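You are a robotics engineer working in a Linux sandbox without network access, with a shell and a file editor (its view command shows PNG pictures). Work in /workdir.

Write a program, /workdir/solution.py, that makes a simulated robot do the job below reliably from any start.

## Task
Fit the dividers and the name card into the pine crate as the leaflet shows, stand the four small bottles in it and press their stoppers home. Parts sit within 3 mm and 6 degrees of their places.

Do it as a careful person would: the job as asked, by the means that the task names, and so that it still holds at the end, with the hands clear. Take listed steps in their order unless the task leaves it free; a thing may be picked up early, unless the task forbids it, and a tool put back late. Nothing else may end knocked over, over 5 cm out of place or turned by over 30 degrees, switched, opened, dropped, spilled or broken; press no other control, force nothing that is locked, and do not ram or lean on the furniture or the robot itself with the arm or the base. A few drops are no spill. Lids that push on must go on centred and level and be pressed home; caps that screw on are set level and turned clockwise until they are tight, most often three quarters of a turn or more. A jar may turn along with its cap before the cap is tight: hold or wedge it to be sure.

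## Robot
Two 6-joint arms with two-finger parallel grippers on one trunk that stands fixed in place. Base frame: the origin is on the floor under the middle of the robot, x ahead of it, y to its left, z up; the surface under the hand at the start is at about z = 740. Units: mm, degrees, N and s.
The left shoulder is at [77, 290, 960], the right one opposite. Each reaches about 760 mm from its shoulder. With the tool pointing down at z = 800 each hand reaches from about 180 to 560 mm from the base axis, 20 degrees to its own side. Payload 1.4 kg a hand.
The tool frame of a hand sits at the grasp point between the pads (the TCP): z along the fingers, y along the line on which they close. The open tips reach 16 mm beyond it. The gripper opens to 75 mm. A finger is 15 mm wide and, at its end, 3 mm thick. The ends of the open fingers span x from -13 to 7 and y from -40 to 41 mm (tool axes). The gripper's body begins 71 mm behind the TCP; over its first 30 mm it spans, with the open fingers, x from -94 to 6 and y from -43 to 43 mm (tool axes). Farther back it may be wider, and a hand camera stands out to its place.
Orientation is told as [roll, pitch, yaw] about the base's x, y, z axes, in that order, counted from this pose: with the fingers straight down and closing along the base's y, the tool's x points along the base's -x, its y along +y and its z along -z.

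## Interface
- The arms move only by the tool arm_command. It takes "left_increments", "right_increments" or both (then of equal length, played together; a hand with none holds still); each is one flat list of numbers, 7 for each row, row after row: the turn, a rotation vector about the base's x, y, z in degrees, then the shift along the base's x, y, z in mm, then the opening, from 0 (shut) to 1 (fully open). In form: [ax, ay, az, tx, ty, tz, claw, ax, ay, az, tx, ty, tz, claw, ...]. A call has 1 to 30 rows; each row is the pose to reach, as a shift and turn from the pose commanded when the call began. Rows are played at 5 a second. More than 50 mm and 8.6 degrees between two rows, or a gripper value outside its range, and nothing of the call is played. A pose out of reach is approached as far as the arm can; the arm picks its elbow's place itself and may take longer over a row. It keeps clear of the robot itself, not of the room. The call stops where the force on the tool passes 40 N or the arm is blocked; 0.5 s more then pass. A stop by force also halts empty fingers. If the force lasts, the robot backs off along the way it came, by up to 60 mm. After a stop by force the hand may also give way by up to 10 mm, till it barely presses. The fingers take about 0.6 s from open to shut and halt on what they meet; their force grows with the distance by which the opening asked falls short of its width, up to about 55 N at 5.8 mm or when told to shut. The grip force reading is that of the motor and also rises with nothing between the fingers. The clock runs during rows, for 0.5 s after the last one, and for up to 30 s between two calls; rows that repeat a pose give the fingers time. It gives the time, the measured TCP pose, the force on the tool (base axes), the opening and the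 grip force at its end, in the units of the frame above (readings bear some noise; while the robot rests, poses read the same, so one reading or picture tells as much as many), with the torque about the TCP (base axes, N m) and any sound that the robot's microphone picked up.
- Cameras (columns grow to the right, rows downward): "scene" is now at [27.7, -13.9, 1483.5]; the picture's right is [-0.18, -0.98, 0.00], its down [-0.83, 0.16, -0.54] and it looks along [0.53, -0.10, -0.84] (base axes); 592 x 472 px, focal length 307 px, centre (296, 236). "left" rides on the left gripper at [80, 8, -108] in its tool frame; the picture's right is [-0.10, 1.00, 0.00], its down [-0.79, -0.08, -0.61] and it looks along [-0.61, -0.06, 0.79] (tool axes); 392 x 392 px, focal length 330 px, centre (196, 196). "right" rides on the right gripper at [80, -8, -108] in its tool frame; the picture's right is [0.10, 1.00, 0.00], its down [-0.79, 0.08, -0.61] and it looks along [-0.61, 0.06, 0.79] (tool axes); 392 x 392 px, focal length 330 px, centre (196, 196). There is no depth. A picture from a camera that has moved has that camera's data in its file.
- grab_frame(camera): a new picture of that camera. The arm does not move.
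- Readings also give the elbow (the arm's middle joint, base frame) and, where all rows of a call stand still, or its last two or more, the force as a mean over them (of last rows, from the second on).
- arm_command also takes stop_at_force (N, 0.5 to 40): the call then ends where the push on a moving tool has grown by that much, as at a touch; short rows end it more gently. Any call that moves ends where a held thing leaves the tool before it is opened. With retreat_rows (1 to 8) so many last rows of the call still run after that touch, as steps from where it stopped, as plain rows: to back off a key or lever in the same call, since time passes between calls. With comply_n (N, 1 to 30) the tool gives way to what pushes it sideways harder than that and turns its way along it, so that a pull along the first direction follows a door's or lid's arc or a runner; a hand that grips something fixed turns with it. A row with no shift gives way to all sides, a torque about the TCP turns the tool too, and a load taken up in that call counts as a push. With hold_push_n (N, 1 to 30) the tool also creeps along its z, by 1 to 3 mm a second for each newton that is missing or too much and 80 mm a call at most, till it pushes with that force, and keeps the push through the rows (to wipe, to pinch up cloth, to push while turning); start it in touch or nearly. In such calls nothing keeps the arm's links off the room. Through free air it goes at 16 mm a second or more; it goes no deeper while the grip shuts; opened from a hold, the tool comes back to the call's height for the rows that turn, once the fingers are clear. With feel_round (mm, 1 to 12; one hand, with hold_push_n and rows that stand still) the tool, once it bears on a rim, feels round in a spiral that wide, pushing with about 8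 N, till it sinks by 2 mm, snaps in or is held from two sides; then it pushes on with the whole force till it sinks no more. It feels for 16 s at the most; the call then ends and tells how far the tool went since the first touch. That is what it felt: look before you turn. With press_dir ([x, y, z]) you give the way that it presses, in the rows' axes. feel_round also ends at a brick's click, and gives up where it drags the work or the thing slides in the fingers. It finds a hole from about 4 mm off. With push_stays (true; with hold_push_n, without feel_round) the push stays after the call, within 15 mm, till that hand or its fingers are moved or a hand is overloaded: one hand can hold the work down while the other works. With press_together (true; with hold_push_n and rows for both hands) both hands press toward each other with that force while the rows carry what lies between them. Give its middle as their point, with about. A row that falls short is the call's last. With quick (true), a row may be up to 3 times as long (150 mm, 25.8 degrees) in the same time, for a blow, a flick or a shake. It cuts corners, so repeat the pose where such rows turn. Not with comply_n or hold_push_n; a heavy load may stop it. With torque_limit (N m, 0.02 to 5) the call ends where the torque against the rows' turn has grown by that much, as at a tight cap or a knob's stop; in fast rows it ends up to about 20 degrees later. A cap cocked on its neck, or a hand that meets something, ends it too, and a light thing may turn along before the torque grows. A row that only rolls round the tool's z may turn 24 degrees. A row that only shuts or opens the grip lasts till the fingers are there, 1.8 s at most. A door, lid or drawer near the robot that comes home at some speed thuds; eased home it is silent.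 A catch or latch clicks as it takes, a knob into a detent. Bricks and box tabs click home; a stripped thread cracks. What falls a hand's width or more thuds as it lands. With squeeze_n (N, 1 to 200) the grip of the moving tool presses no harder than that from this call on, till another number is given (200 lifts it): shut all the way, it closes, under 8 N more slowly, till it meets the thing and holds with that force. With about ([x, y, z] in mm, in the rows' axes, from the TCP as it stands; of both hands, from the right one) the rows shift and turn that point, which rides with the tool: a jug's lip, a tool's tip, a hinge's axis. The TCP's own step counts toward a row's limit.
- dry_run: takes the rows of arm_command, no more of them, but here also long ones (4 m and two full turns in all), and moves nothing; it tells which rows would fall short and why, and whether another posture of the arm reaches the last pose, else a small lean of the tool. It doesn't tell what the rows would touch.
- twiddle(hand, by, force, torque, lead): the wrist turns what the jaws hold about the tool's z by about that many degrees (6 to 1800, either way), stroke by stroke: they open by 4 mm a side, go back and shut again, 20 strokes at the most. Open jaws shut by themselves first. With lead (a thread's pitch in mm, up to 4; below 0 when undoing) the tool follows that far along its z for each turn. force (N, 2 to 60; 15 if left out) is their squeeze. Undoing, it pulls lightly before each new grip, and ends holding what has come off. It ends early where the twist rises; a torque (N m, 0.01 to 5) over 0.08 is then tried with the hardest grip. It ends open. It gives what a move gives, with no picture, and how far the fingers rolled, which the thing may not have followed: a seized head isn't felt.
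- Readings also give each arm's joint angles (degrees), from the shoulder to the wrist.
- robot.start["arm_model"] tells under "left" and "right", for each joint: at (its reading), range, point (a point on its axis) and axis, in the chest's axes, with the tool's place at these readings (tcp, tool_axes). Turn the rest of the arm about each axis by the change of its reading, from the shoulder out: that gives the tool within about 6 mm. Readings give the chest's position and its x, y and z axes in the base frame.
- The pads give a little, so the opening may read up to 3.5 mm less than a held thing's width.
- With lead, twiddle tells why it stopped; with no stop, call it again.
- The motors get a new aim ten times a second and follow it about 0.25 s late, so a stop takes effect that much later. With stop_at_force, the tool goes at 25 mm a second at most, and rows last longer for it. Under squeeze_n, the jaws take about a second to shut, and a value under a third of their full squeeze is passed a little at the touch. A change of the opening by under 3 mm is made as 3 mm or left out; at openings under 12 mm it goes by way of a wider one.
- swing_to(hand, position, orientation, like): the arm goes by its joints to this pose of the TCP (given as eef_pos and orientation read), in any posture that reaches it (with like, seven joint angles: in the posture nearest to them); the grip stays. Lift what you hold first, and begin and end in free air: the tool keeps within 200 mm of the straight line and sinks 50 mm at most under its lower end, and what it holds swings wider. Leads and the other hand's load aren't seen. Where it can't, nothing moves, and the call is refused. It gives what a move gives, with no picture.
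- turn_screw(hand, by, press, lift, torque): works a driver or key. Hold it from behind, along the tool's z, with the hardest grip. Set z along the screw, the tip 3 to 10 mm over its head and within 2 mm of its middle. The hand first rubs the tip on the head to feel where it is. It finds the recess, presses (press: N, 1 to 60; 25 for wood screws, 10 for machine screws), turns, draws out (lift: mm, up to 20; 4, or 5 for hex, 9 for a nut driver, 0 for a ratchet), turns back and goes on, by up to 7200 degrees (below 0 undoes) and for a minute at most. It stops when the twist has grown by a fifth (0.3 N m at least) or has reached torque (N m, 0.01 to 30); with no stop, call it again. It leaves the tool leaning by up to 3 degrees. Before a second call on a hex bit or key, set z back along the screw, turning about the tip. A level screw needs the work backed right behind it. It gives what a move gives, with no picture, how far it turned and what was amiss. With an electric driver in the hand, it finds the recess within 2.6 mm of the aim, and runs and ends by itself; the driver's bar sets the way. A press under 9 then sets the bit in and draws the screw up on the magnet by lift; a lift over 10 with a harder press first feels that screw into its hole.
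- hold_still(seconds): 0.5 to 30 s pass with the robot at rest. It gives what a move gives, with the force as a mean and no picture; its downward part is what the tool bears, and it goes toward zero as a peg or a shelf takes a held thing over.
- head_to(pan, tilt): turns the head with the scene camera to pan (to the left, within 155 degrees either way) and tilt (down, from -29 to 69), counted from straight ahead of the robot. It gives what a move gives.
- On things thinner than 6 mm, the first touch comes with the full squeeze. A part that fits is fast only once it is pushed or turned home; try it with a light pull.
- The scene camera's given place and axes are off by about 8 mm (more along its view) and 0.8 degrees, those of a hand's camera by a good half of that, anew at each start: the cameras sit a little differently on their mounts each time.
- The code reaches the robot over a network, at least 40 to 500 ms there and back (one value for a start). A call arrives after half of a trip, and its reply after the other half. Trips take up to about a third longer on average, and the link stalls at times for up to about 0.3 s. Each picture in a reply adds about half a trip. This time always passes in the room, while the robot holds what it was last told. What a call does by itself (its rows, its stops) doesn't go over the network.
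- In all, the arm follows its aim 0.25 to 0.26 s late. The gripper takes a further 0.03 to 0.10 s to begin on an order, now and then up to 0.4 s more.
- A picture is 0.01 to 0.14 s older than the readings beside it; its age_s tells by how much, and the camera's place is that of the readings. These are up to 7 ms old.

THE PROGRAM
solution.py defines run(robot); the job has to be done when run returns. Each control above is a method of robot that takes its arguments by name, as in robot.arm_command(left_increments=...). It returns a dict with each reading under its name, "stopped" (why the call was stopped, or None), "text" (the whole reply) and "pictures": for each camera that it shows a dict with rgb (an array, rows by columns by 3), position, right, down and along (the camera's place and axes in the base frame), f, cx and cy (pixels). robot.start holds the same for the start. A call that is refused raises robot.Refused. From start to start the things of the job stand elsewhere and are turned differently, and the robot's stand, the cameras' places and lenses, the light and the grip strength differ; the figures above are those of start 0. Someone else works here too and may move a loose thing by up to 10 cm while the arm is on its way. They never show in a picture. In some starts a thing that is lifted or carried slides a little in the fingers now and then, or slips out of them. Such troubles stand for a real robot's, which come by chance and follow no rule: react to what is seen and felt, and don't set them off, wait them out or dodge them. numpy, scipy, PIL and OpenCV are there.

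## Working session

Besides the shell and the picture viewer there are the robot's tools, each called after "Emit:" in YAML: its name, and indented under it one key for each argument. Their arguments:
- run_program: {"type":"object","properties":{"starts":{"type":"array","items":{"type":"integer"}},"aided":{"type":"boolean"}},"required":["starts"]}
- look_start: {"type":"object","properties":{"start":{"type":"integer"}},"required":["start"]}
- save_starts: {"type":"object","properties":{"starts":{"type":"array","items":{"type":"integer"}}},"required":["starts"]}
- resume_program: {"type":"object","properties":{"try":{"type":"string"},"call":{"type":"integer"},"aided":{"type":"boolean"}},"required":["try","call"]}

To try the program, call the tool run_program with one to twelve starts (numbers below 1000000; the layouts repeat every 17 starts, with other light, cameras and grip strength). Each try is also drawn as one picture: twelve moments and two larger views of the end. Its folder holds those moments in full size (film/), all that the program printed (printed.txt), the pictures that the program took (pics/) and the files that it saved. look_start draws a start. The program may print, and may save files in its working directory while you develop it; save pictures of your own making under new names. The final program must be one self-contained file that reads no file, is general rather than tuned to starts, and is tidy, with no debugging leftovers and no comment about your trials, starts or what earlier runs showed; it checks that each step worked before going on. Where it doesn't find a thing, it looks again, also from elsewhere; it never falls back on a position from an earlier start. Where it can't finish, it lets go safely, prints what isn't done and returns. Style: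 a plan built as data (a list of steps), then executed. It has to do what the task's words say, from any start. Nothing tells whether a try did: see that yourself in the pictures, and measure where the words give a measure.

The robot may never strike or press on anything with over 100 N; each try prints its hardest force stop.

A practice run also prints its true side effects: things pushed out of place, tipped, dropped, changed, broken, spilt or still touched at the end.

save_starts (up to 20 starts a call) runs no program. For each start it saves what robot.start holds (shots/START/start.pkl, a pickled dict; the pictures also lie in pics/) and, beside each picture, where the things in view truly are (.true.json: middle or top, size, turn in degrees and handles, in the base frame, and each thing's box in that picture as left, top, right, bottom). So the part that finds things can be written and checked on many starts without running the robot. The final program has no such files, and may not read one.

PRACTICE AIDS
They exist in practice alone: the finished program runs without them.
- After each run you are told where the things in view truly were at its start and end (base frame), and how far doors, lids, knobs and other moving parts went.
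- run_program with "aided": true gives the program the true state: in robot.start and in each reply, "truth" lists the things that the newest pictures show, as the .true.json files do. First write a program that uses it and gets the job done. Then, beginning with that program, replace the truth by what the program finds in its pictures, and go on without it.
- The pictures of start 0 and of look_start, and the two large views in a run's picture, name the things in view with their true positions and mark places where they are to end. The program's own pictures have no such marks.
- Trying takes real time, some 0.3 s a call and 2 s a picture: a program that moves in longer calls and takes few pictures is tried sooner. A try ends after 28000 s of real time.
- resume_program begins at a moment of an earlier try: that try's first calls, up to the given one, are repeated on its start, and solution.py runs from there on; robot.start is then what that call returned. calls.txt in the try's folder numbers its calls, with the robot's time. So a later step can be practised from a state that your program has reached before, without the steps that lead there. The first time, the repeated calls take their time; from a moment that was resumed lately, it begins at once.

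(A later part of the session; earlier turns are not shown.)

View /workdir/v/s.png

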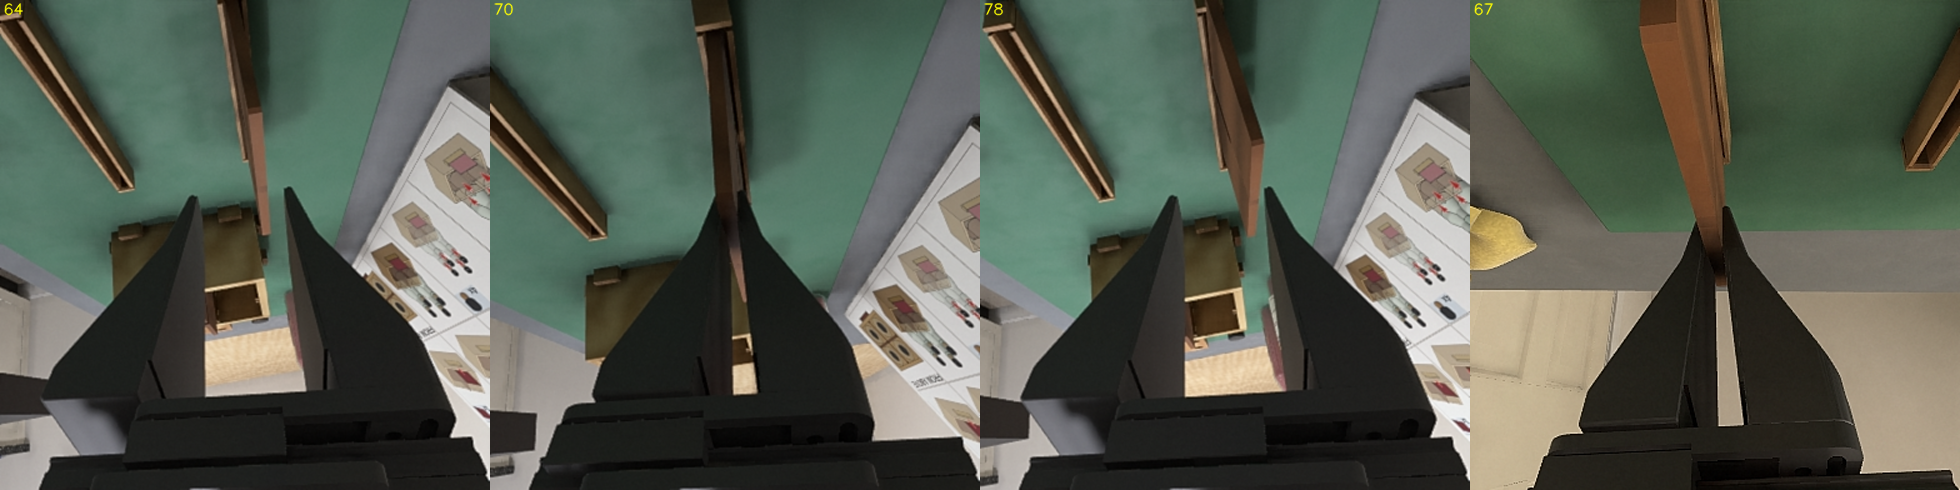

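```bash
cd /workdir; ls; ls src dev; wc -l src/*; cat src/a_geometry.py src/b_shapes.py src/c_arm.py
```

```text
build.py
dev
k0.py
pics
runs
shots
solution.py
src
start0
tab.py
v
dev:
__pycache__
ba.py
cal.pkl
crop.py
ed.py
ev.py
fing.pkl
fing.py
fit0.py
harness.py
kin.py
km.py
km2.py
km3.py
mock.py
mock0.py
off.py
ortho.py
ov.py
prog.py
rd.py
safe.py
sheet.py
state.py
t1.py
t10.py
t11.py
t12.py
t13.py
t14.py
t15.py
t16.py
t17.py
t18.py
t19.py
t2.py
t20.py
t21.py
t22.py
t23.py
t24.py
t25.py
t26.py
t27.py
t28.py
t29.py
t3.py
t30.py
t31.py
t4.py
t5.py
t6.py
t7.py
t8.py
t9.py
views.pkl
x_data.py
x_try.py

src:
a_geometry.py
b_shapes.py
c_arm.py
d_vision.py
e1_room.py
e2_finding.py
f_rig.py
g_grasps.py
h_survey.py
i_job.py
j_plan.py
   157 src/a_geometry.py
   167 src/b_shapes.py
   148 src/c_arm.py
   204 src/d_vision.py
   161 src/e1_room.py
   181 src/e2_finding.py
   145 src/f_rig.py
   108 src/g_grasps.py
   216 src/h_survey.py
   348 src/i_job.py
    79 src/j_plan.py
  1914 total
"""Assemble the bottle crate: two dividers, the name card, four bottles and their stoppers.

The head camera maps the table. The hand cameras are calibrated on their own fingers and on
the crate, and then measure every part before it is gripped, while it is held and after it is
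let go. The job is a list of steps (see plan), each with an action and a check.
Units are mm, degrees and N; poses are 4 x 4 matrices in the robot's base frame.
"""
import functools
import itertools
from collections import Counter, namedtuple

import cv2
import numpy as np
from scipy.ndimage import gaussian_filter1d
from scipy.optimize import least_squares
from scipy.sparse.csgraph import dijkstra
from scipy.spatial.transform import Rotation

TABLE_Z = 740.0
BOARD_Z = 749.0
UP = np.array([0.0, 0.0, 1.0])


class Trouble(Exception):
    """Something did not go as intended; the step may be tried again."""


# ---------------------------------------------------------------------------- geometry

def shift(x=0.0, y=0.0, z=0.0):
    pose = np.tile(np.eye(4), np.broadcast(x, y, z).shape + (1, 1))
    pose[..., 0, 3], pose[..., 1, 3], pose[..., 2, 3] = x, y, z
    return pose


def spin(axis, degrees):
    """Turn about a coordinate axis ("x", "y" or "z"); the angle may be an array."""
    i, j = {"x": (1, 2), "y": (2, 0), "z": (0, 1)}[axis]
    angle = np.radians(degrees)
    pose = np.tile(np.eye(4), np.shape(angle) + (1, 1))
    pose[..., i, i] = pose[..., j, j] = np.cos(angle)
    pose[..., j, i] = np.sin(angle)
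    pose[..., i, j] = -np.sin(angle)
    return pose


def motion(six):
    """Pose from a rotation vector and a shift."""
    pose = np.eye(4)
    pose[:3, :3] = cv2.Rodrigues(np.radians(np.asarray(six[:3], float)))[0]
    pose[:3, 3] = six[3:]
    return pose


def turn_of(pose):
    return Rotation.from_matrix(pose[..., :3, :3]).as_rotvec(degrees=True)


def inverse(pose):
    return np.linalg.inv(pose)


def apply(pose, points):
    return np.asarray(points, float) @ np.swapaxes(pose[..., :3, :3], -1, -2) + pose[..., None, :3, 3]


def place_of(pose):
    return pose[..., :3, 3]


def difference(goal, pose):
    """Turn and shift, in base axes, that lead from pose to goal."""
    return np.concatenate([turn_of(goal @ inverse(pose)), place_of(goal) - place_of(pose)], -1)


def moved(pose, six):
    """The pose turned about its own origin and shifted, in base axes."""
    result = motion(six)
    result[:3, :3] = result[:3, :3] @ pose[:3, :3]
    result[:3, 3] += pose[:3, 3]
    return result


def about(point, six):
    """The motion that turns about a point and shifts, in base axes."""
    return moved(shift(*point), six) @ shift(*-point)


def between(start, end, count):
    """Poses along the straight line from start (left out) to end."""
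    step = difference(end, start)
    return np.array([moved(start, step * (k + 1) / count) for k in range(count)])


def norm(vectors):
    return np.linalg.norm(vectors, axis=-1)


def unit(vectors):
    return vectors / np.maximum(norm(vectors), 1e-9)[..., None]


def dot(a, b):
    return (a * b).sum(-1)


def lean_of(pose):
    return float(np.degrees(np.arccos(np.clip(pose[2, 2], -1, 1))))


def yaw_of(pose):
    return float(np.degrees(np.arctan2(pose[1, 0], pose[0, 0])))


Solid = namedtuple("Solid", "pose half round")


def box(x0, x1, y0, y1, z0, z1):
    low, high = np.array([x0, y0, z0], float), np.array([x1, y1, z1], float)
    return Solid(shift(*(low + high) / 2), abs(high - low) / 2, False)


def cylinder(radius, z0, z1):
    return Solid(shift(z=(z0 + z1) / 2), np.array([radius, radius, (z1 - z0) / 2]), True)


class Solids:
    """Boxes and cylinders, for distances and for lines of sight."""

    def __init__(self, solids):
        self.inward = inverse(np.array([s.pose for s in solids]).reshape(-1, 4, 4))
        self.half = np.array([s.half for s in solids]).reshape(-1, 1, 3)
        self.round = np.array([s.round for s in solids], bool)

    def distance(self, points):
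        """Distance of each point from the nearest solid, below zero inside it."""
        local = apply(self.inward, points.reshape(-1, 3))
        beyond = abs(local) - self.half
        beyond[self.round, :, 0] = norm(local[self.round, :, :2]) - self.half[self.round, :, 0]
        beyond[self.round, :, 1] = -1e3
        distance = norm(np.maximum(beyond, 0)) + np.minimum(beyond.max(-1), 0)
        return distance.min(0, initial=1e3).reshape(points.shape[:-1])

    def hide(self, eye, points):
        """Which points lie behind a solid, seen from the eye."""
        half = self.half - 0.6
        start = apply(self.inward, eye[None])
        ray = apply(self.inward, points) - start + 1e-7
        ends = np.array([(-half - start) / ray, (half - start) / ray])
        enter, leave = ends.min(0), ends.max(0)
        a, b = dot(ray[..., :2], ray[..., :2]), dot(ray[..., :2], start[..., :2])
        root = b * b - a * (dot(start[..., :2], start[..., :2]) - half[..., 0] ** 2)
        reach = np.sign(root) * np.sqrt(abs(root))
        enter[self.round, :, 0] = ((-b - reach) / a)[self.round]
        leave[self.round, :, 0] = ((-b + reach) / a)[self.round]
        enter, leave = enter.max(-1), leave.min(-1)
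        return ((enter < leave) & (enter < 1) & (leave > 0)).any(0)


# ------------------------------------------------------------------------------ shapes

X, Y, Z = np.eye(3)
RED, GREEN, DARK, ANY = range(4)
TONES = np.array([[3.0, -3.0, 0.0], [-3.0, 3.0, 0.0], [-0.6, -0.6, -0.6], [0.0, 0.0, 0.0]])

Edge = namedtuple("Edge", "points along face other crease tone")
Outline = namedtuple("Outline", "points along outward rim tone")


def straight(start, end, face, other, crease=False, tone=RED, pitch=5.0):
    """Samples of the edge between two faces. A crease also shows where both faces are seen."""
    start, end = np.array(start, float), np.array(end, float)
    count = max(2, int(norm(end - start) / pitch))
    points = start + np.linspace(0.06, 0.94, count)[:, None] * (end - start)
    return Edge(points, *(np.array([v] * count) for v in (unit(end - start), face, other, crease, tone)))


def ring(radius, z, axial, radial=1, slope=0.0, crease=False, tone=ANY, count=36):
    """Samples of the circular edge between a cylinder and an end face, which may slope."""
    out = spin("z", np.arange(count) * 360 / count)[:, :3, 0]
    return Edge(out * radius + z * Z, np.cross(Z, out), out * radial, unit(axial * Z + slope * out),
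                *(np.array([v] * count) for v in (crease, tone)))


def box_edges(solid, **style):
    edges = []
    for along, a, b in ((X, Y, Z), (Y, Z, X), (Z, X, Y)):
        for face, other in itertools.product((a, -a), (b, -b)):
            middle = place_of(solid.pose) + (face + other) * solid.half
            edges.append(straight(middle - along * solid.half, middle + along * solid.half, face, other, **style))
    return edges


class Shape:
    """A rigid part: solids for clearances, edges and turned flanks for fitting it to pictures."""

    def __init__(self, solids, edges=(), flanks=(), balls=None, glass=False):
        self.solids, self.opaque = solids, [] if glass else solids
        self.edges = Edge(*map(np.concatenate, zip(*edges))) if edges else None
        self.flanks = np.array([(*(np.add(low, np.subtract(high, low) * t)), *unit(np.subtract(high, low)), tone)
                                for low, high, count, tone in flanks for t in np.linspace(0, 1, count)])
        self.balls = balls
        self.height = max(s.pose[2, 3] + s.half[2] for s in solids)

    def outline(self, eye):
        """The edges that may show from the eye, in the part's own frame."""
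        edges = self.edges
        ray = unit(eye - edges.points)
        a, b = dot(edges.face, ray), dot(edges.other, ray)
        rim = (a > 0) != (b > 0)
        shown = (rim | (edges.crease & (a > 0))) & (np.minimum(abs(a), abs(b)) > 0.03)
        parts = [(edges.points[shown], edges.along[shown], (edges.face + edges.other)[shown],
                  rim[shown], np.where(rim, edges.tone, ANY)[shown])]
        if len(self.flanks):
            r, z, dr, dz, tone = self.flanks.T
            cosine = (r + dr * (eye[2] - z) / dz) / max(norm(eye[:2]), 1e-3)
            shown = abs(cosine) < 0.9
            for side in (1, -1):
                angle = np.arctan2(eye[1], eye[0]) + side * np.arccos(np.clip(cosine, -1, 1))
                out = np.c_[np.cos(angle), np.sin(angle), 0 * angle]
                parts.append([v[shown] for v in (out * r[:, None] + np.outer(z, Z), out * dr[:, None] + np.outer(dz, Z),
                                                 out, shown, tone.astype(int))])
        return Outline(*map(np.concatenate, zip(*parts)))


CRATE_OUT, CRATE_IN, RIM_Z, FLOOR_Z = (65.5, 74.5), (57.6, 66.8), 69.3, 8.0
POCKET_X, POCKET_FLOOR_Z, POCKET_TOP_Z = -70.7, 45.0, 58.0
CELL = (30.1, 34.6)
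DIVIDER_HEIGHT, BOTTLE_HEIGHT, COLLAR_RADIUS = 74.0, 190.0, 13.35
CORK_RADIUS, CORK_LENGTH, CAP_RADIUS, STOPPER_HEIGHT = 8.9, 19.0, 14.4, 31.0


def crate_shape():
    (ox, oy), (ix, iy), top = CRATE_OUT, CRATE_IN, RIM_Z
    solids = [box(-ix, ix, -iy, iy, 0, FLOOR_Z), box(-75.5, -ox, -36, 36, 41.5, POCKET_TOP_Z)]
    edges = []
    for s in (1, -1):
        solids += [box(s * ix, s * ox, -oy, oy, 0, top), box(-ox, ox, s * iy, s * oy, 0, top)]
        edges += [straight((s * ox, -oy, top), (s * ox, oy, top), s * X, Z),
                  straight((-ox, s * oy, top), (ox, s * oy, top), s * Y, Z),
                  straight((s * ix, -iy, top), (s * ix, iy, top), -s * X, Z, crease=True, tone=ANY),
                  straight((-ix, s * iy, top), (ix, s * iy, top), -s * Y, Z, crease=True, tone=ANY),
                  straight((s * ox, -30, 0), (s * ox, 30, 0), s * X, -Z),
                  straight((-25, s * oy, 0), (25, s * oy, 0), s * Y, -Z)]
        edges += [straight((s * ox, t * oy, 12), (s * ox, t * oy, top), s * X, t * Y) for t in (1, -1)]
    return Shape(solids, edges)


def plate_shape(length, thickness, height):
    """A plate standing along y, with its origin in the middle of its lower edge."""
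    solid = box(-thickness / 2, thickness / 2, -length / 2, length / 2, 0, height)
    balls = [(0, y, z, 4) for y in np.linspace(3 - length / 2, length / 2 - 3, 9) for z in np.linspace(4, height - 4, 4)]
    return Shape([solid], box_edges(solid, crease=True, pitch=4.0), balls=np.array(balls))


def bottle_shape():
    """Origin in the middle of the base. The pink filling and the collar are what shows."""
    solids = [cylinder(25.5, 0, 108), cylinder(22, 108, 120), cylinder(17.5, 120, 133),
              cylinder(12.3, 133, 168), cylinder(COLLAR_RADIUS, 168, BOTTLE_HEIGHT)]
    edges = [ring(COLLAR_RADIUS, BOTTLE_HEIGHT, 1, crease=True), ring(9.4, BOTTLE_HEIGHT, 1, -1),
             ring(COLLAR_RADIUS, 168, -1), ring(9.7, 152.1, 1, tone=RED, count=20),
             ring(23, 105, 1, slope=2.5, tone=RED), ring(23, 4, -1, tone=RED)]
    flanks = [((23.1, 7), (23.1, 22), 7, RED), ((23.1, 78), (23.1, 100), 10, RED), ((22.65, 107), (10.75, 137), 12, RED),
              ((9.8, 141), (9.8, 150), 4, RED), ((COLLAR_RADIUS, 170), (COLLAR_RADIUS, 188), 7, ANY)]
    balls = [(0, 0, z, 26) for z in (26, 48, 70, 92, 108)] + [(0, 0, 135, 18), (0, 0, 158, 14), (0, 0, 178, 16)]
    balls += [(*19.5 * spin("z", a)[:2, 0], 6, 6) for a in range(0, 360, 45)]
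    return Shape(solids, edges, flanks, np.array(balls), glass=True)


def stopper_shape():
    """Origin in the middle of the cork's end."""
    solids = [cylinder(CORK_RADIUS, 0, CORK_LENGTH), cylinder(CAP_RADIUS, CORK_LENGTH, STOPPER_HEIGHT)]
    edges = [ring(CAP_RADIUS - 0.3, STOPPER_HEIGHT, 1, crease=True, tone=DARK), ring(CAP_RADIUS, CORK_LENGTH, -1, tone=DARK),
             ring(CORK_RADIUS - 1.8, 0, -1, tone=RED, count=20)]
    flanks = [((CAP_RADIUS, CORK_LENGTH + 2), (CAP_RADIUS, STOPPER_HEIGHT - 2), 5, DARK),
              ((CORK_RADIUS, 3), (CORK_RADIUS, CORK_LENGTH - 2), 6, RED)]
    return Shape(solids, edges, flanks, np.array([(0, 0, 9, 9.5), (0, 0, 24, 15.5)]))


class Fingers:
    """The outline of the two fingers as their own camera sees them, in the tool frame."""

    opaque = []
    CORNERS = np.array([[-52.1, 2.34, -36.9], [-26.0, 0.59, -7.6], [-17.5, 0.05, 1.85], [-4.95, 0.0, 15.5],
                        [5.1, 0.12, 16.0], [5.95, 2.63, 16.0], [6.1, 7.5, -11.7], [6.4, 22.45, -48.0]])

    def __init__(self, opening):
        self.sides = [(self.CORNERS + opening / 2 * Y) * (1, s, 1) for s in (1, -1)]

    def outline(self, eye):
        points, along, outward = [], [], []
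        for sign, corners in zip((1, -1), self.sides):
            for start, end, count in zip(corners, corners[1:], (14, 6, 6, 2, 2, 12, 14)):
                points += [start + (end - start) * (k + 0.5) / count for k in range(count)]
                along += [unit(end - start)] * count
                outward += [sign * np.cross(end - start, start - eye)] * count
        count = len(points)
        return Outline(np.array(points), np.array(along), np.array(outward), np.ones(count, bool), np.full(count, DARK))


CRATE, BOTTLE, STOPPER = crate_shape(), bottle_shape(), stopper_shape()
LONG_DIVIDER = plate_shape(132, 5, DIVIDER_HEIGHT)
SHORT_DIVIDER = plate_shape(114, 5, DIVIDER_HEIGHT)
CARD = plate_shape(64, 3, 52)
FOUR_BOTTLES = Shape([box(-56, 56, -60, 60, 0, 115), box(-44, 44, -48, 48, 0, BOTTLE_HEIGHT + 12)])
BOARD_SOLID = box(-160, 160, -400, 400, TABLE_Z - BOARD_Z, 0)
BOARD = Shape([BOARD_SOLID], box_edges(BOARD_SOLID, tone=GREEN, pitch=12.0))


class Thing:
    """A part and where it is thought to be; doubt is how far off that may be."""

    def __init__(self, name, shape, pose, doubt=0.0):
        self.name, self.shape, self.pose, self.doubt = name, shape, pose, doubt
        self.seat = self.grasp = None  # the name of the seat that it was put in, and how it was last gripped
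        self.moves, self.snapped = 0, False

    @property
    def middle(self):
        return apply(self.pose, [(0, 0, self.shape.height / 2)])[0]

    def solids(self, pose=None, grown=0.0):
        pose = self.pose if pose is None else pose
        return [Solid(pose @ s.pose, s.half + grown, s.round) for s in self.shape.solids]


# -------------------------------------------------------------------------------- arms

LINKS = [(shift(), "z"), (shift(20), "y"), (shift(z=264), "y"), (shift(245, 0, 60), "y"), (shift(74), "z"), (shift(), "x")]
FLANGE = shift(166.3, 0, -44) @ spin("y", 90)
LIMITS = np.array([[-120, -80, -70, -87, -85, -116], [120, 115, 83, 87, 85, 116]], float)
LEVERS = np.array([8.0, 8.0, 6.0, 4.0, 3.0, 2.0])  # mm that the hand sweeps per degree of each joint
STIFFNESS = np.radians([80.0, 80.0, 80.0, 10.0, 10.0, 10.0])  # N m per degree
FINGERS_DOWN = spin("y", 180)
WIDEST = 75.0
ARM_BALLS = {1: [(0, 0, z, 52) for z in (90, 180, 264)],
             2: [(x, 0, 58, 46) for x in (30, 85, 140, 195, 245)],
             3: [(37, 0, 0, 38), (74, 0, 0, 38), (74, 0, 35, 36), (74, 0, 62, 36)]}
FOREARM, HAND = 3, 12  # where their balls begin in the list of an arm's balls


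def joint_frames(base, angles):
    """The frames of the six joints and of the tool; angles may hold many postures."""
    frames = [base]
    for k, (link, axis) in enumerate(LINKS):
        frames.append(frames[-1] @ link @ spin(axis, angles[..., k]))
    return frames[1:] + [frames[-1] @ FLANGE]


def joint_angles(base, tool):
    """The elbow-up posture for a tool pose; NaN where it is out of reach."""
    wrist = inverse(base) @ tool @ inverse(FLANGE)
    pan = np.degrees(np.arctan2(wrist[..., 1, 3], wrist[..., 0, 3]))
    wrist = spin("z", -pan) @ wrist
    pitch = np.arctan2(-wrist[..., 2, 0], wrist[..., 0, 0])
    swing = np.arcsin(np.clip(wrist[..., 1, 0], -1, 1))
    roll = np.arctan2(-wrist[..., 1, 2], wrist[..., 1, 1])
    out, up = wrist[..., 0, 3] - 20 - 74 * np.cos(pitch), wrist[..., 2, 3] + 74 * np.sin(pitch)
    upper, fore = 264.0, np.hypot(245, 60)
    with np.errstate(invalid="ignore"):
        bend = np.arccos((out ** 2 + up ** 2 - upper ** 2 - fore ** 2) / (2 * upper * fore))
    shoulder = np.arctan2(out, up) - np.arctan2(fore * np.sin(bend), upper + fore * np.cos(bend))
    elbow = bend - np.arctan2(245, 60)
    return np.degrees(np.stack([np.radians(pan), shoulder, elbow, pitch - shoulder - elbow, swing, roll], -1))


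def weight_torques(frames, loads):
    """Torques (N m) that weights put on the joints. A load is (frame, point, newtons)."""
    torques = np.zeros(frames[0].shape[:-2] + (6,))
    for index, point, weight in loads:
        centre = apply(frames[index], [point])[..., 0, :]
        for k, (_, name) in enumerate(LINKS[:index + 1]):
            arm, axis = centre - place_of(frames[k]), frames[k][..., :3, "xyz".index(name)]
            torques[..., k] += weight * (arm[..., 0] * axis[..., 1] - arm[..., 1] * axis[..., 0]) / 1000
    return torques


def hand_balls(opening, camera_side):
    """Balls that cover the gripper and its camera, in the tool frame."""
    balls = [(x, y, -85, 23) for x in (-78, -56, -32, -10) for y in (-28, 0, 28)]
    balls += [(-44, 0, -115, 35), (-44, 0, -145, 35), (88, 8 * camera_side, -116, 31)]
    balls += [(x, 4 * camera_side, -128, 16) for x in (0, 28, 56)]
    for z, back, thickness, count in ((13.2, -7, 3, 3), (6, -14, 4.5, 3), (-3, -22, 6, 3), (-14, -32, 9, 3),
                                      (-26, -43, 14, 3), (-40, -57, 20, 3), (-55, -80, 28, 4)):
        radius = max(thickness / 2 + 1, 3)
        balls += [(x, side * (opening + thickness) / 2, z, radius)
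                  for x in np.linspace(back + radius, 7 - radius, count) for side in (1, -1)]
    return np.array(balls, float)


class Arm:
    """One arm: its readings, and a model of how the true hand differs from them."""

    OWN_WEIGHT = [(1, (0, 0, 132), 13.0), (2, (122, 0, 30), 10.0), (3, (60, 0, 0), 8.0), (5, (70, 0, -8), 7.5)]
    # joint offsets, sag per N m, error of the base, error of the tool
    USUAL = np.r_[np.zeros(6), 0, 0.04, 0.03, 0.3, 0.1, 0, 0, -0.7, 0, 0, 0, 0, 0, 0, 0, 0, 0, -1.5]
    SPREAD = np.r_[0.6, 1.5, 1.5, 2.2, 2.0, 2.5, 1e-3, 0.05, 0.12, 0.4, 0.3, 1e-3,
                   0.6, 0.7, 1.0, 14, 10, 10, 0.2, 0.2, 0.2, 1, 1, 2]

    def __init__(self, side, start):
        self.side, self.sign = side, 1 if side == "left" else -1
        self.base = shift(60, 300 * self.sign, 960)
        self.read(start)
        self.aim, self.goal = self.reading, self.angles
        self.claw = min(1.0, self.opening / WIDEST)
        self.mount = self.rated_mount = inverse(self.reading) @ camera_pose(start["pictures"][side])
        self.errors = self.USUAL.copy()
        self.doubt = 22.0
        self.sightings = []
        self.nudge = np.eye(4)  # what the model still misses here, as last measured
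        self.claim = []  # postures that the other arm has to leave free
        self.tint = None  # that of the board in its camera
        self.held = self.grip = None  # grip: the held thing's pose in the tool frame
        self.weight = 0.0

    def read(self, reply):
        roll, pitch, yaw = reply[self.side + "_orientation"]
        self.reading = shift(*reply[self.side + "_eef_pos"]) @ spin("z", yaw) @ spin("y", pitch) @ spin("x", roll) @ FINGERS_DOWN
        self.angles = joint_angles(self.base, self.reading)
        self.opening = reply[self.side + "_gripper_width"]

    def _play(self, angles, errors):
        return errors[:6] + errors[6:12] * weight_torques(joint_frames(self.base, angles), self.OWN_WEIGHT)

    def frames(self, angles, errors=None):
        """The true frames of the joints and the tool at these joint readings."""
        errors = self.errors if errors is None else errors
        frames = joint_frames(self.nudge @ self.base @ motion(errors[12:18]), angles + self._play(angles, errors))
        return frames[:6] + [frames[6] @ motion(errors[18:])]

    def tool(self, angles=None):
        return self.frames(self.angles if angles is None else angles)[6]

    def solve(self, tool):
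        """The joint readings at which the tool truly has this pose."""
        true = joint_angles(self.nudge @ self.base @ motion(self.errors[12:18]), tool @ inverse(motion(self.errors[18:])))
        return true - self._play(true - self._play(true, self.errors), self.errors)

    def balls(self, angles, opening):
        """Centres and radii of balls that cover the arm; those of the hand come last."""
        frames = self.frames(angles)
        groups = [(frames[k], np.array(balls, float)) for k, balls in ARM_BALLS.items()]
        groups.append((frames[6], hand_balls(opening, self.sign)))
        return (np.concatenate([apply(frame, balls[:, :3]) for frame, balls in groups], -2),
                np.concatenate([balls[:, 3] for _, balls in groups]))

    def space(self):
        """The balls of the arm as it stands and in the postures that it has claimed."""
        centres, radii = self.balls(np.array([self.angles, *self.claim]), self.opening)
        return centres.reshape(-1, 3), np.tile(radii, len(centres))

    def calibrate(self):
        """Fit the error model to the camera poses that were measured on the crate."""
        angles, cameras, weights = map(np.array, zip(*self.sightings))

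        def misfit(scaled):
            tools = self.frames(angles, self.USUAL + scaled * self.SPREAD)[6]
            off = difference(cameras @ inverse(self.mount), tools)
            return np.r_[np.einsum("nij,nj->ni", weights, off).ravel(), scaled]

        scaled = least_squares(misfit, (self.errors - self.USUAL) / self.SPREAD, loss="soft_l1", f_scale=2.5, ftol=1e-4).x
        self.errors = self.USUAL + scaled * self.SPREAD
        self.doubt = max(2.0, 14.0 - 3 * len(angles))


def joint_room(angles):
    """Degrees left to the nearest joint limit; below zero where the posture is out of reach."""
    return np.nan_to_num(np.minimum(angles - LIMITS[0], LIMITS[1] - angles).min(-1), nan=-90.0)


def sweep(a, b):
    return norm((a - b) * LEVERS)
```

```bash
cd /workdir; cat src/d_vision.py src/e1_room.py
```

```text
# ------------------------------------------------------------------------------ vision

def camera_pose(picture):
    pose = shift(*picture["position"])
    pose[:3, :3] = Rotation.from_matrix(np.c_[picture["right"], picture["down"], picture["along"]]).as_matrix()
    return pose


class View:
    """A picture, its camera's pose, and what of the robot stands in its way."""

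    def __init__(self, picture, pose, balls=None, arm=None):
        self.picture, self.rgb = picture, picture["rgb"].astype(np.float32) + 12
        red, green, blue = np.moveaxis(np.log(cv2.GaussianBlur(self.rgb, (0, 0), 0.6)), -1, 0)
        self.tints = np.dstack([red - green, blue - green, (red + green + blue) / 3])
        self.focal, self.centre = picture["f"], np.array([picture["cx"], picture["cy"]])
        self.pose, self.arm = pose, arm
        self.balls = balls or (np.zeros((0, 3)), np.zeros(0))
        self.free = np.pad(np.ones(np.subtract(self.rgb.shape[:2], 8), np.uint8), 4)
        if arm:
            self.angles, self.opening = arm.angles, arm.opening

    def grain(self):
        """For each pixel the direction across its edge, as a vector of twice the angle that is long on clear edges."""
        down, right = np.gradient(np.log(cv2.GaussianBlur(self.rgb, (0, 0), 0.9)), axis=(0, 1))
        strength = dot(right, right) + dot(down, down) + 0.025 ** 2
        return np.dstack([dot(right, right) - dot(down, down), 2 * dot(right, down)]) / strength[..., None]

    def mask_fingers(self):
        to_camera = inverse(self.arm.mount)
        self.free[4:-4, 4:-4] = 1
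        for corners in Fingers(self.opening).sides:
            outline = self.pixels(apply(to_camera, np.r_[corners, [corners[-1] * (1, 1.2, 1.3)]])).astype(np.int32)
            cv2.fillPoly(self.free, [outline], 0)
            cv2.polylines(self.free, [outline], True, 0, 7)
        self.free[int(self.pixels(apply(to_camera, [(7, 0, -56)]))[0, 1]):] = 0

    def pixels(self, points):
        """Picture coordinates of points given in the camera's frame."""
        return points[..., :2] / np.maximum(points[..., 2:], 1.0) * self.focal + self.centre

    def project(self, points):
        return self.pixels(apply(inverse(self.pose), points.reshape(-1, 3))).reshape(points.shape[:-1] + (2,))

    def cover(self, solids):
        """The pixels that these solids cover."""
        covered = np.zeros(self.free.shape, np.uint8)
        for pose, half, is_round in solids:
            ring_points = spin("z", np.arange(0, 360, 30))[:, :2, 0] if is_round else itertools.product((1, -1), repeat=2)
            corners = apply(inverse(self.pose) @ pose, np.array([(*p, z) for p in ring_points for z in (1, -1)]) * half)
            if corners[:, 2].min() > 20:
                cv2.fillConvexPoly(covered, cv2.convexHull(self.pixels(corners).astype(np.int32)), 1)
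        return covered > 0

    def lookup(self, image, pixels):
        column, row = (np.clip(np.nan_to_num(pixels[..., k]), 0, image.shape[1 - k] - 1).astype(int) for k in (0, 1))
        return image[row, column]

    def shows(self, points, solids, camera=None):
        """Which of these points are in the picture and not hidden."""
        camera = self.pose if camera is None else camera
        seen = self.lookup(self.free, self.pixels(apply(inverse(camera), points))) > 0
        seen[seen] = in_sight(place_of(camera), points[seen], solids, self.balls)
        return seen

    def edges(self, pixels, normals, tones, reach):
        """Offsets and strengths of the edges that cross each normal within reach."""
        steps = np.arange(-reach - 3, reach + 3.01, 0.5)
        sideways = np.arange(-2, 3)[:, None] * (normals[:, None, None, ::-1] * (-1, 1))
        grid = (pixels[:, None, None] + steps[:, None, None] * normals[:, None, None] + sideways - 0.5).astype(np.float32)
        colours = cv2.remap(self.rgb, grid.reshape(len(pixels), -1, 2), None, cv2.INTER_LINEAR,
                            borderMode=cv2.BORDER_REPLICATE).reshape(len(pixels), len(steps), 5, 3).mean(2)
        slope = 2 * gaussian_filter1d(colours, 1.6, axis=1, order=1)
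        level = gaussian_filter1d(colours, 4.0, axis=1)
        toned = -dot(slope / level, TONES[tones][:, None])
        size = norm(slope) / colours.mean((1, 2))[:, None]
        size = np.where((tones == ANY)[:, None], size, toned if reach > 4 else size * (toned > -0.3 * size))
        before, here, after = size[:, :-2], size[:, 1:-1], size[:, 2:]
        peak = (here > before) & (here >= after) & (here > 0.035) & (abs(steps[1:-1]) <= reach)
        offsets = steps[1:-1] + 0.25 * (before - after) / np.minimum(before - 2 * here + after, -1e-9)
        strengths = np.where(peak, here, 0)
        return offsets, np.where(strengths > 0.35 * strengths.max(1, keepdims=True), strengths, 0)


def in_sight(eye, points, solids, balls):
    centres, radii = balls
    ray = unit(points - eye)
    along = np.clip(ray @ (centres - eye).T, 0, norm(points - eye)[:, None])
    behind_robot = (norm(eye + along[..., None] * ray[:, None] - centres) < radii).any(1)
    return ~behind_robot & ~solids.hide(eye, points)


Term = namedtuple("Term", "view shape poses screens")  # poses(x) gives the camera's and the shape's pose
Fit = namedtuple("Fit", "x covariance support count")


class Match:
    """The edges of one picture that lie near one shape's outline."""

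    def __init__(self, term, x, reach):
        self.term = view, shape, poses, screens = term
        camera, pose = poses(x)
        to_camera = inverse(camera) @ pose
        eye = place_of(inverse(to_camera))
        outline = shape.outline(eye)
        pixels_per_mm = view.focal / np.median(norm(outline.points - eye))
        self.reach = float(np.clip(reach * pixels_per_mm, 2, 45))
        solids = Solids(screens + [Solid(pose @ s.pose, s.half, s.round) for s in shape.opaque])
        keep = view.shows(apply(pose, outline.points + 0.3 * unit(outline.outward)), solids, camera)
        keep &= outline.rim | (pixels_per_mm > 0.5)
        if self.reach > 6 and (outline.tone[keep] != ANY).sum() > 15:
            keep &= outline.tone != ANY
        self.points, self.tones = outline.points[keep], outline.tone[keep]
        self.pixels, ahead, outside = (view.pixels(apply(to_camera, self.points + 0.2 * unit(step)))
                                       for step in (0 * self.points, outline.along[keep], outline.outward[keep]))
        normals = unit(ahead - self.pixels)[:, ::-1] * (-1, 1)
        self.normals = normals * np.where(dot(normals, outside - self.pixels) < 0, -1, 1)[:, None]
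        if keep.any():
            self.offsets, self.strengths = view.edges(self.pixels, self.normals, self.tones, self.reach)
        else:
            self.offsets = self.strengths = np.zeros((0, 1))

    def position(self, x):
        camera, pose = self.term.poses(x)
        return dot(self.term.view.pixels(apply(inverse(camera) @ pose, self.points)) - self.pixels, self.normals)

    def misfit(self, position, scale):
        """Distance to the best edge for each sample, and whether it has one."""
        gaps = self.offsets - position[:, None]
        best = np.argmax(self.strengths / (1 + (gaps / scale) ** 2), 1)[:, None]
        return np.take_along_axis(gaps, best, 1)[:, 0], np.take_along_axis(self.strengths, best, 1)[:, 0] > 0


def fit(terms, spread, reach, start=None):
    """Find the parameters (zero, give or take spread) that lay the outlines on the pictures' edges.

    The search begins reach mm wide and narrows. Support is, for each term, the share of the
    visible outline that ends on an edge.
    """
    prior = np.diag(1 / np.square(np.asarray(spread, float)))
    x = np.zeros(len(prior)) if start is None else np.array(start, float)
    reaches = [reach * 0.55 ** k for k in range(12) if reach * 0.55 ** k > 1.5] + [1.2, 0.8]
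    for reach in reaches:
        matches = [Match(term, x, reach) for term in terms]
        origin, bases = x, [m.position(x) for m in matches]
        slopes = [np.array([m.position(x + step) - base for step in 0.01 * np.eye(len(x))]).T / 0.01
                  for m, base in zip(matches, bases)]
        for share in (0.6, 0.4, 0.28, 0.22, 0.22):
            information, pull, hits = prior.copy(), -prior @ x, []
            for m, base, slope in zip(matches, bases, slopes):
                scale = share * m.reach
                gap, found = m.misfit(base + slope @ (x - origin), scale)
                weight = found / (1 + (gap / scale) ** 2) ** 2 / (3 * scale ** 2)
                information += slope.T @ (slope * weight[:, None])
                pull += slope.T @ (weight * gap)
                hits.append(found & (abs(gap) < 1.0))
            x = x + np.linalg.solve(information, pull)
    return Fit(x, np.linalg.inv(information), [h.sum() / max(len(h), 1) for h in hits], [int(h.sum()) for h in hits])


def slide(term, spread, reach):
    """Parameters that shift the whole outline, by up to reach pixels, to where it parts two tones best."""
    view, x = term.view, np.zeros(len(spread))
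    match = Match(term, x, 30)
    if len(match.points) < 10:
        return x
    steps = np.arange(-reach, reach + 1, 2.5)
    shifts = np.stack(np.meshgrid(steps, steps), -1).reshape(-1, 1, 2)
    logs = np.log(cv2.GaussianBlur(view.rgb, (0, 0), 2))
    inner, outer = (match.pixels + shifts + step * match.normals for step in (-4, 4))
    contrast = dot(view.lookup(logs, inner) - view.lookup(logs, outer), TONES[match.tones]).clip(-0.3, 0.6)
    best = shifts[np.argmax((contrast * view.lookup(view.free, inner) * view.lookup(view.free, outer)).mean(1)), 0]
    slope = np.array([match.position(step) - match.position(x) for step in 0.01 * np.diag(spread)]).T / 0.01
    return np.linalg.solve(slope.T @ slope + 30 * np.eye(len(x)), slope.T @ match.normals @ best) * spread


def snap(terms, spread, reach):
    """Parameters that shift each outline, by up to reach mm, to where the picture's edges run along it."""
    x = np.zeros(len(spread))
    information, pull = np.eye(len(x)), np.zeros(len(x))
    for term in terms:
        view, match = term.view, Match(term, x, 0)
        if len(match.points) < 10:
            continue
        camera, pose = term.poses(x)
        pixels = min(reach * view.focal / np.median(norm(apply(inverse(camera) @ pose, match.points))), 45)
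        steps = np.arange(-int(pixels), int(pixels) + 1.0)
        shifts = np.stack(np.meshgrid(steps, steps), -1).reshape(-1, 2)
        doubled = np.c_[match.normals[:, 0] ** 2 - match.normals[:, 1] ** 2, 2 * match.normals.prod(1)]
        scores = dot(view.lookup(view.grain, match.pixels + shifts[:, None]), doubled).mean(1)
        best = np.argmax(scores * (1 - 0.15 * norm(shifts) / pixels))
        slope = np.array([match.position(step) - match.position(x) for step in 0.01 * np.diag(spread)]).T / 0.01
        information += max(scores[best], 0) ** 2 * slope.T @ slope
        pull += max(scores[best], 0) ** 2 * slope.T @ match.normals @ shifts[best]
    return np.linalg.solve(information, pull) * spread


def refine(view, shape, pose, spread, reach, screens):
    """The pose of one shape that fits one picture best, with the fit."""
    result = fit([Term(view, shape, lambda x: (view.pose, moved(pose, x)), screens)], spread, reach)
    return moved(pose, result.x), result


# -------------------------------------------------------------------- room and routing

RACKS = [("long divider", LONG_DIVIDER, (-20, 230)), ("short divider", SHORT_DIVIDER, (70, 230)), ("name card", CARD, (-100, 230))]
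STOPPER_BLOCK = box(-108, -11, -384, -300, 0, 18)
TRUNK = box(-250, 120, -150, 150, 300, 1600)


class Room:
    """What stands where, and how the arms get round it."""

    def __init__(self, arms):
        self.arms = arms
        self.board = shift(480, 80, BOARD_Z)
        self.things = []
        self.random = np.random.default_rng(0)

    def other(self, arm):
        return next(a for a in self.arms if a is not arm)

    def fixtures(self):
        """The table, the board with its racks and block, the leaflet behind it, and the trunk."""
        on_board = [BOARD_SOLID, STOPPER_BLOCK, box(215, 600, -300, 170, -20, 270), box(330, 600, -1500, 1500, -20, 1000),
                    box(-215, 600, -1500, 1500, -200, TABLE_Z - BOARD_Z)]
        for _, shape, (x, y) in RACKS:
            half = shape.solids[0].half + 4
            on_board.append(box(x - half[0], x + half[0], y - half[1], y + half[1], 0, 14))
        return [Solid(self.board @ s.pose, s.half, s.round) for s in on_board] + [TRUNK]

    def solids(self, without=(), grown=False):
        """The solids of all things that stand on their own."""
        held = [arm.held for arm in self.arms]
        return [s for thing in self.things if thing not in without and thing not in held
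                for s in thing.solids(grown=thing.doubt * grown)]

    def ground(self, points):
        """Height of the surface under each point."""
        on_board = (abs(apply(inverse(self.board), points)[:, :2]) < BOARD_SOLID.half[:2]).all(1)
        return np.where(on_board, BOARD_Z, TABLE_Z)

    def clearance(self, arm, angles, opening=None, without=(), load=None, alone=False):
        """For each posture, how far the arm and its load (shape, pose in the tool frame) keep from everything."""
        angles = np.atleast_2d(angles)
        result = np.full(len(angles), -100.0)
        possible = np.flatnonzero(joint_room(angles) >= 0)
        solids = Solids(self.fixtures() + self.solids(without, grown=True))
        other_centres, other_radii = self.other(arm).space()
        for chunk in np.array_split(possible, len(possible) // 64 + 1) if len(possible) else []:
            centres, radii = arm.balls(angles[chunk], arm.opening if opening is None else opening)
            if load:
                shape, grip = load
                centres = np.concatenate([centres, apply(arm.tool(angles[chunk]) @ grip, shape.balls[:, :3])], 1)
                radii = np.r_[radii, shape.balls[:, 3]]
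            gaps = (solids.distance(centres[:, FOREARM:]) - radii[FOREARM:]).min(1)
            own = norm(centres[:, HAND:, None] - centres[:, None, :FOREARM + 4]) - radii[HAND:, None] - radii[:FOREARM + 4]
            gaps[own.min((1, 2)) < 8] = -50
            if not alone:
                big = other_radii > 10
                apart = norm(centres[:, :, None] - other_centres[big]) - radii[:, None] - other_radii[big]
                gaps = np.minimum(gaps, apart.min((1, 2)) - 30)
            result[chunk] = gaps
        return result

    def route(self, arm, goal):
        """Postures that lead the arm, with what it holds, to the goal; None if there is no way."""
        load = arm.held and (arm.held.shape, arm.grip)
        ends = np.clip(np.array([arm.angles, goal]), *LIMITS)
        end_gaps = self.clearance(arm, ends, load=load)
        upright = bool(load) and arm.held.shape is BOTTLE
        leans = [lean_of(tool @ arm.grip) for tool in arm.tool(ends)] if upright else [180]

        def height(angles):
            centres, radii = arm.balls(angles, arm.opening)
            return (centres[..., 2] - radii).min(-1)

        def allowed(angles, margin, level):
            away = sweep(angles[:, None], ends)
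            needed = np.minimum(margin + arm.doubt, (end_gaps - 1 + 0.15 * away).min(1))
            good = self.clearance(arm, angles, load=load) >= needed
            good &= height(angles) >= np.minimum(level, (height(ends) - 2 + 0.3 * away).min(1))
            if upright:
                good &= (arm.tool(angles) @ arm.grip)[:, 2, 2] >= np.cos(np.radians(max(leans) + 12)) - (max(leans) > 80)
            return good

        aloft = 0 if load else BOARD_Z + BOTTLE_HEIGHT + 20  # an empty hand stays above whatever may have been moved
        for margin, level, count in ((40, aloft, 150), (22, aloft, 300), (22, 0, 300), (12, 0, 600), (6, 0, 900)):
            stops = self._stops(arm, ends, count, upright)
            nodes = np.r_[ends, stops[allowed(stops, margin, level)]]
            path = shortest_path(nodes, lambda angles: allowed(angles, margin, level).all())
            if path is not None:
                return path
        return None

    def _stops(self, arm, ends, count, upright):
        """Random postures through which a route may lead."""
        random, tools = self.random, arm.tool(ends)
        share = random.uniform(-0.2, 1.2, count).clip(0, 1)
        middle = ends[0] + share[:, None] * (ends[1] - ends[0])
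        nearest = tools[(share > 0.5).astype(int)]
        places = place_of(arm.tool(middle)) + (random.normal(0, 1, (count, 3)) + 0.8 * UP) * random.uniform(10, 130, (count, 1))
        poses = spin("z", middle[:, 0] - ends[(share > 0.5).astype(int), 0] + random.normal(0, 20, count)) @ nearest
        poses = poses @ spin("y", random.normal(0, 4 if upright else 20, count))
        poses[:, :3, 3] = places
        backs = [tool @ shift(z=-d) for tool in tools for d in (30, 70, 120)]
        ups = [shift(z=d) @ tool for tool in tools for d in (30, 70, 120, 200)]
        stops = arm.solve(np.r_[poses, backs, ups])
        if not upright:
            stops = np.r_[stops, middle[::3] + random.normal(0, 16, middle[::3].shape)]
        return stops[joint_room(stops) > 1]

    def viewpoints(self, arm, target, distances, without=(), count=5000):
        """Free postures from which the arm's camera faces the target's points, and the share of them that it sees."""
        random, middle = self.random, target.mean(0)
        bearing = np.degrees(np.arctan2(*(middle - place_of(arm.base))[1::-1]))
        tools = (spin("z", bearing + random.uniform(-100, 100, count)) @ spin("y", random.uniform(-50, 30, count))
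                 @ spin("x", random.normal(0, 12, count)) @ FINGERS_DOWN)
        ray = unit(np.c_[random.uniform(-0.1, 0.1, count), random.uniform(-0.35, -0.05, count), np.ones(count)])
        aimed = apply(arm.mount, ray * random.uniform(*distances, (count, 1)))
        tools[:, :3, 3] = middle - np.einsum("nij,nj->ni", tools[:, :3, :3], aimed)
        angles = arm.solve(tools)
        angles = angles[joint_room(angles) > 4][:400]
        angles = angles[self.clearance(arm, angles, WIDEST) > 22 + arm.doubt]
        other = self.other(arm)
        balls, solids = other.balls(other.angles, other.opening), Solids(self.solids(without))
        return angles, np.array([(in_frame(camera, target) & in_sight(place_of(camera), target, solids, balls)).mean()
                                 for camera in arm.tool(angles) @ arm.mount])


def in_frame(camera, points):
    """Which points a hand's camera has in its picture, beside or between its open fingers."""
    x, y, depth = apply(inverse(camera), points).T
    return (abs(x) < 0.56 * depth) & (y > -0.56 * depth) & (y < np.where(abs(x) > 0.17 * depth, -0.12, 0.36) * depth)


def along_path(a, b, pitch):
    count = int(sweep(a, b) / pitch) + 1
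    return a + (b - a) * (np.arange(1, count + 1) / count)[:, None]


def shortest_path(nodes, allowed):
    """The shortest way from node 0 to node 1; legs are checked only when a way would use them."""
    lengths = sweep(nodes[:, None], nodes) + 60
    checked = np.zeros(lengths.shape, bool)
    for _ in range(150):
        previous = dijkstra(lengths, indices=0, return_predecessors=True)[1]
        if previous[1] < 0:
            return None
        way = [1]
        while way[0] != 0:
            way.insert(0, previous[way[0]])
        for a, b in zip(way, way[1:]):
            if not checked[a, b]:
                checked[a, b] = checked[b, a] = True
                samples = along_path(nodes[a], nodes[b], 14)
                if not (allowed(samples[2::5] if len(samples) > 5 else samples) and allowed(samples)):
                    lengths[a, b] = lengths[b, a] = 0
                    break
        else:
            return nodes[way]
    return None
```

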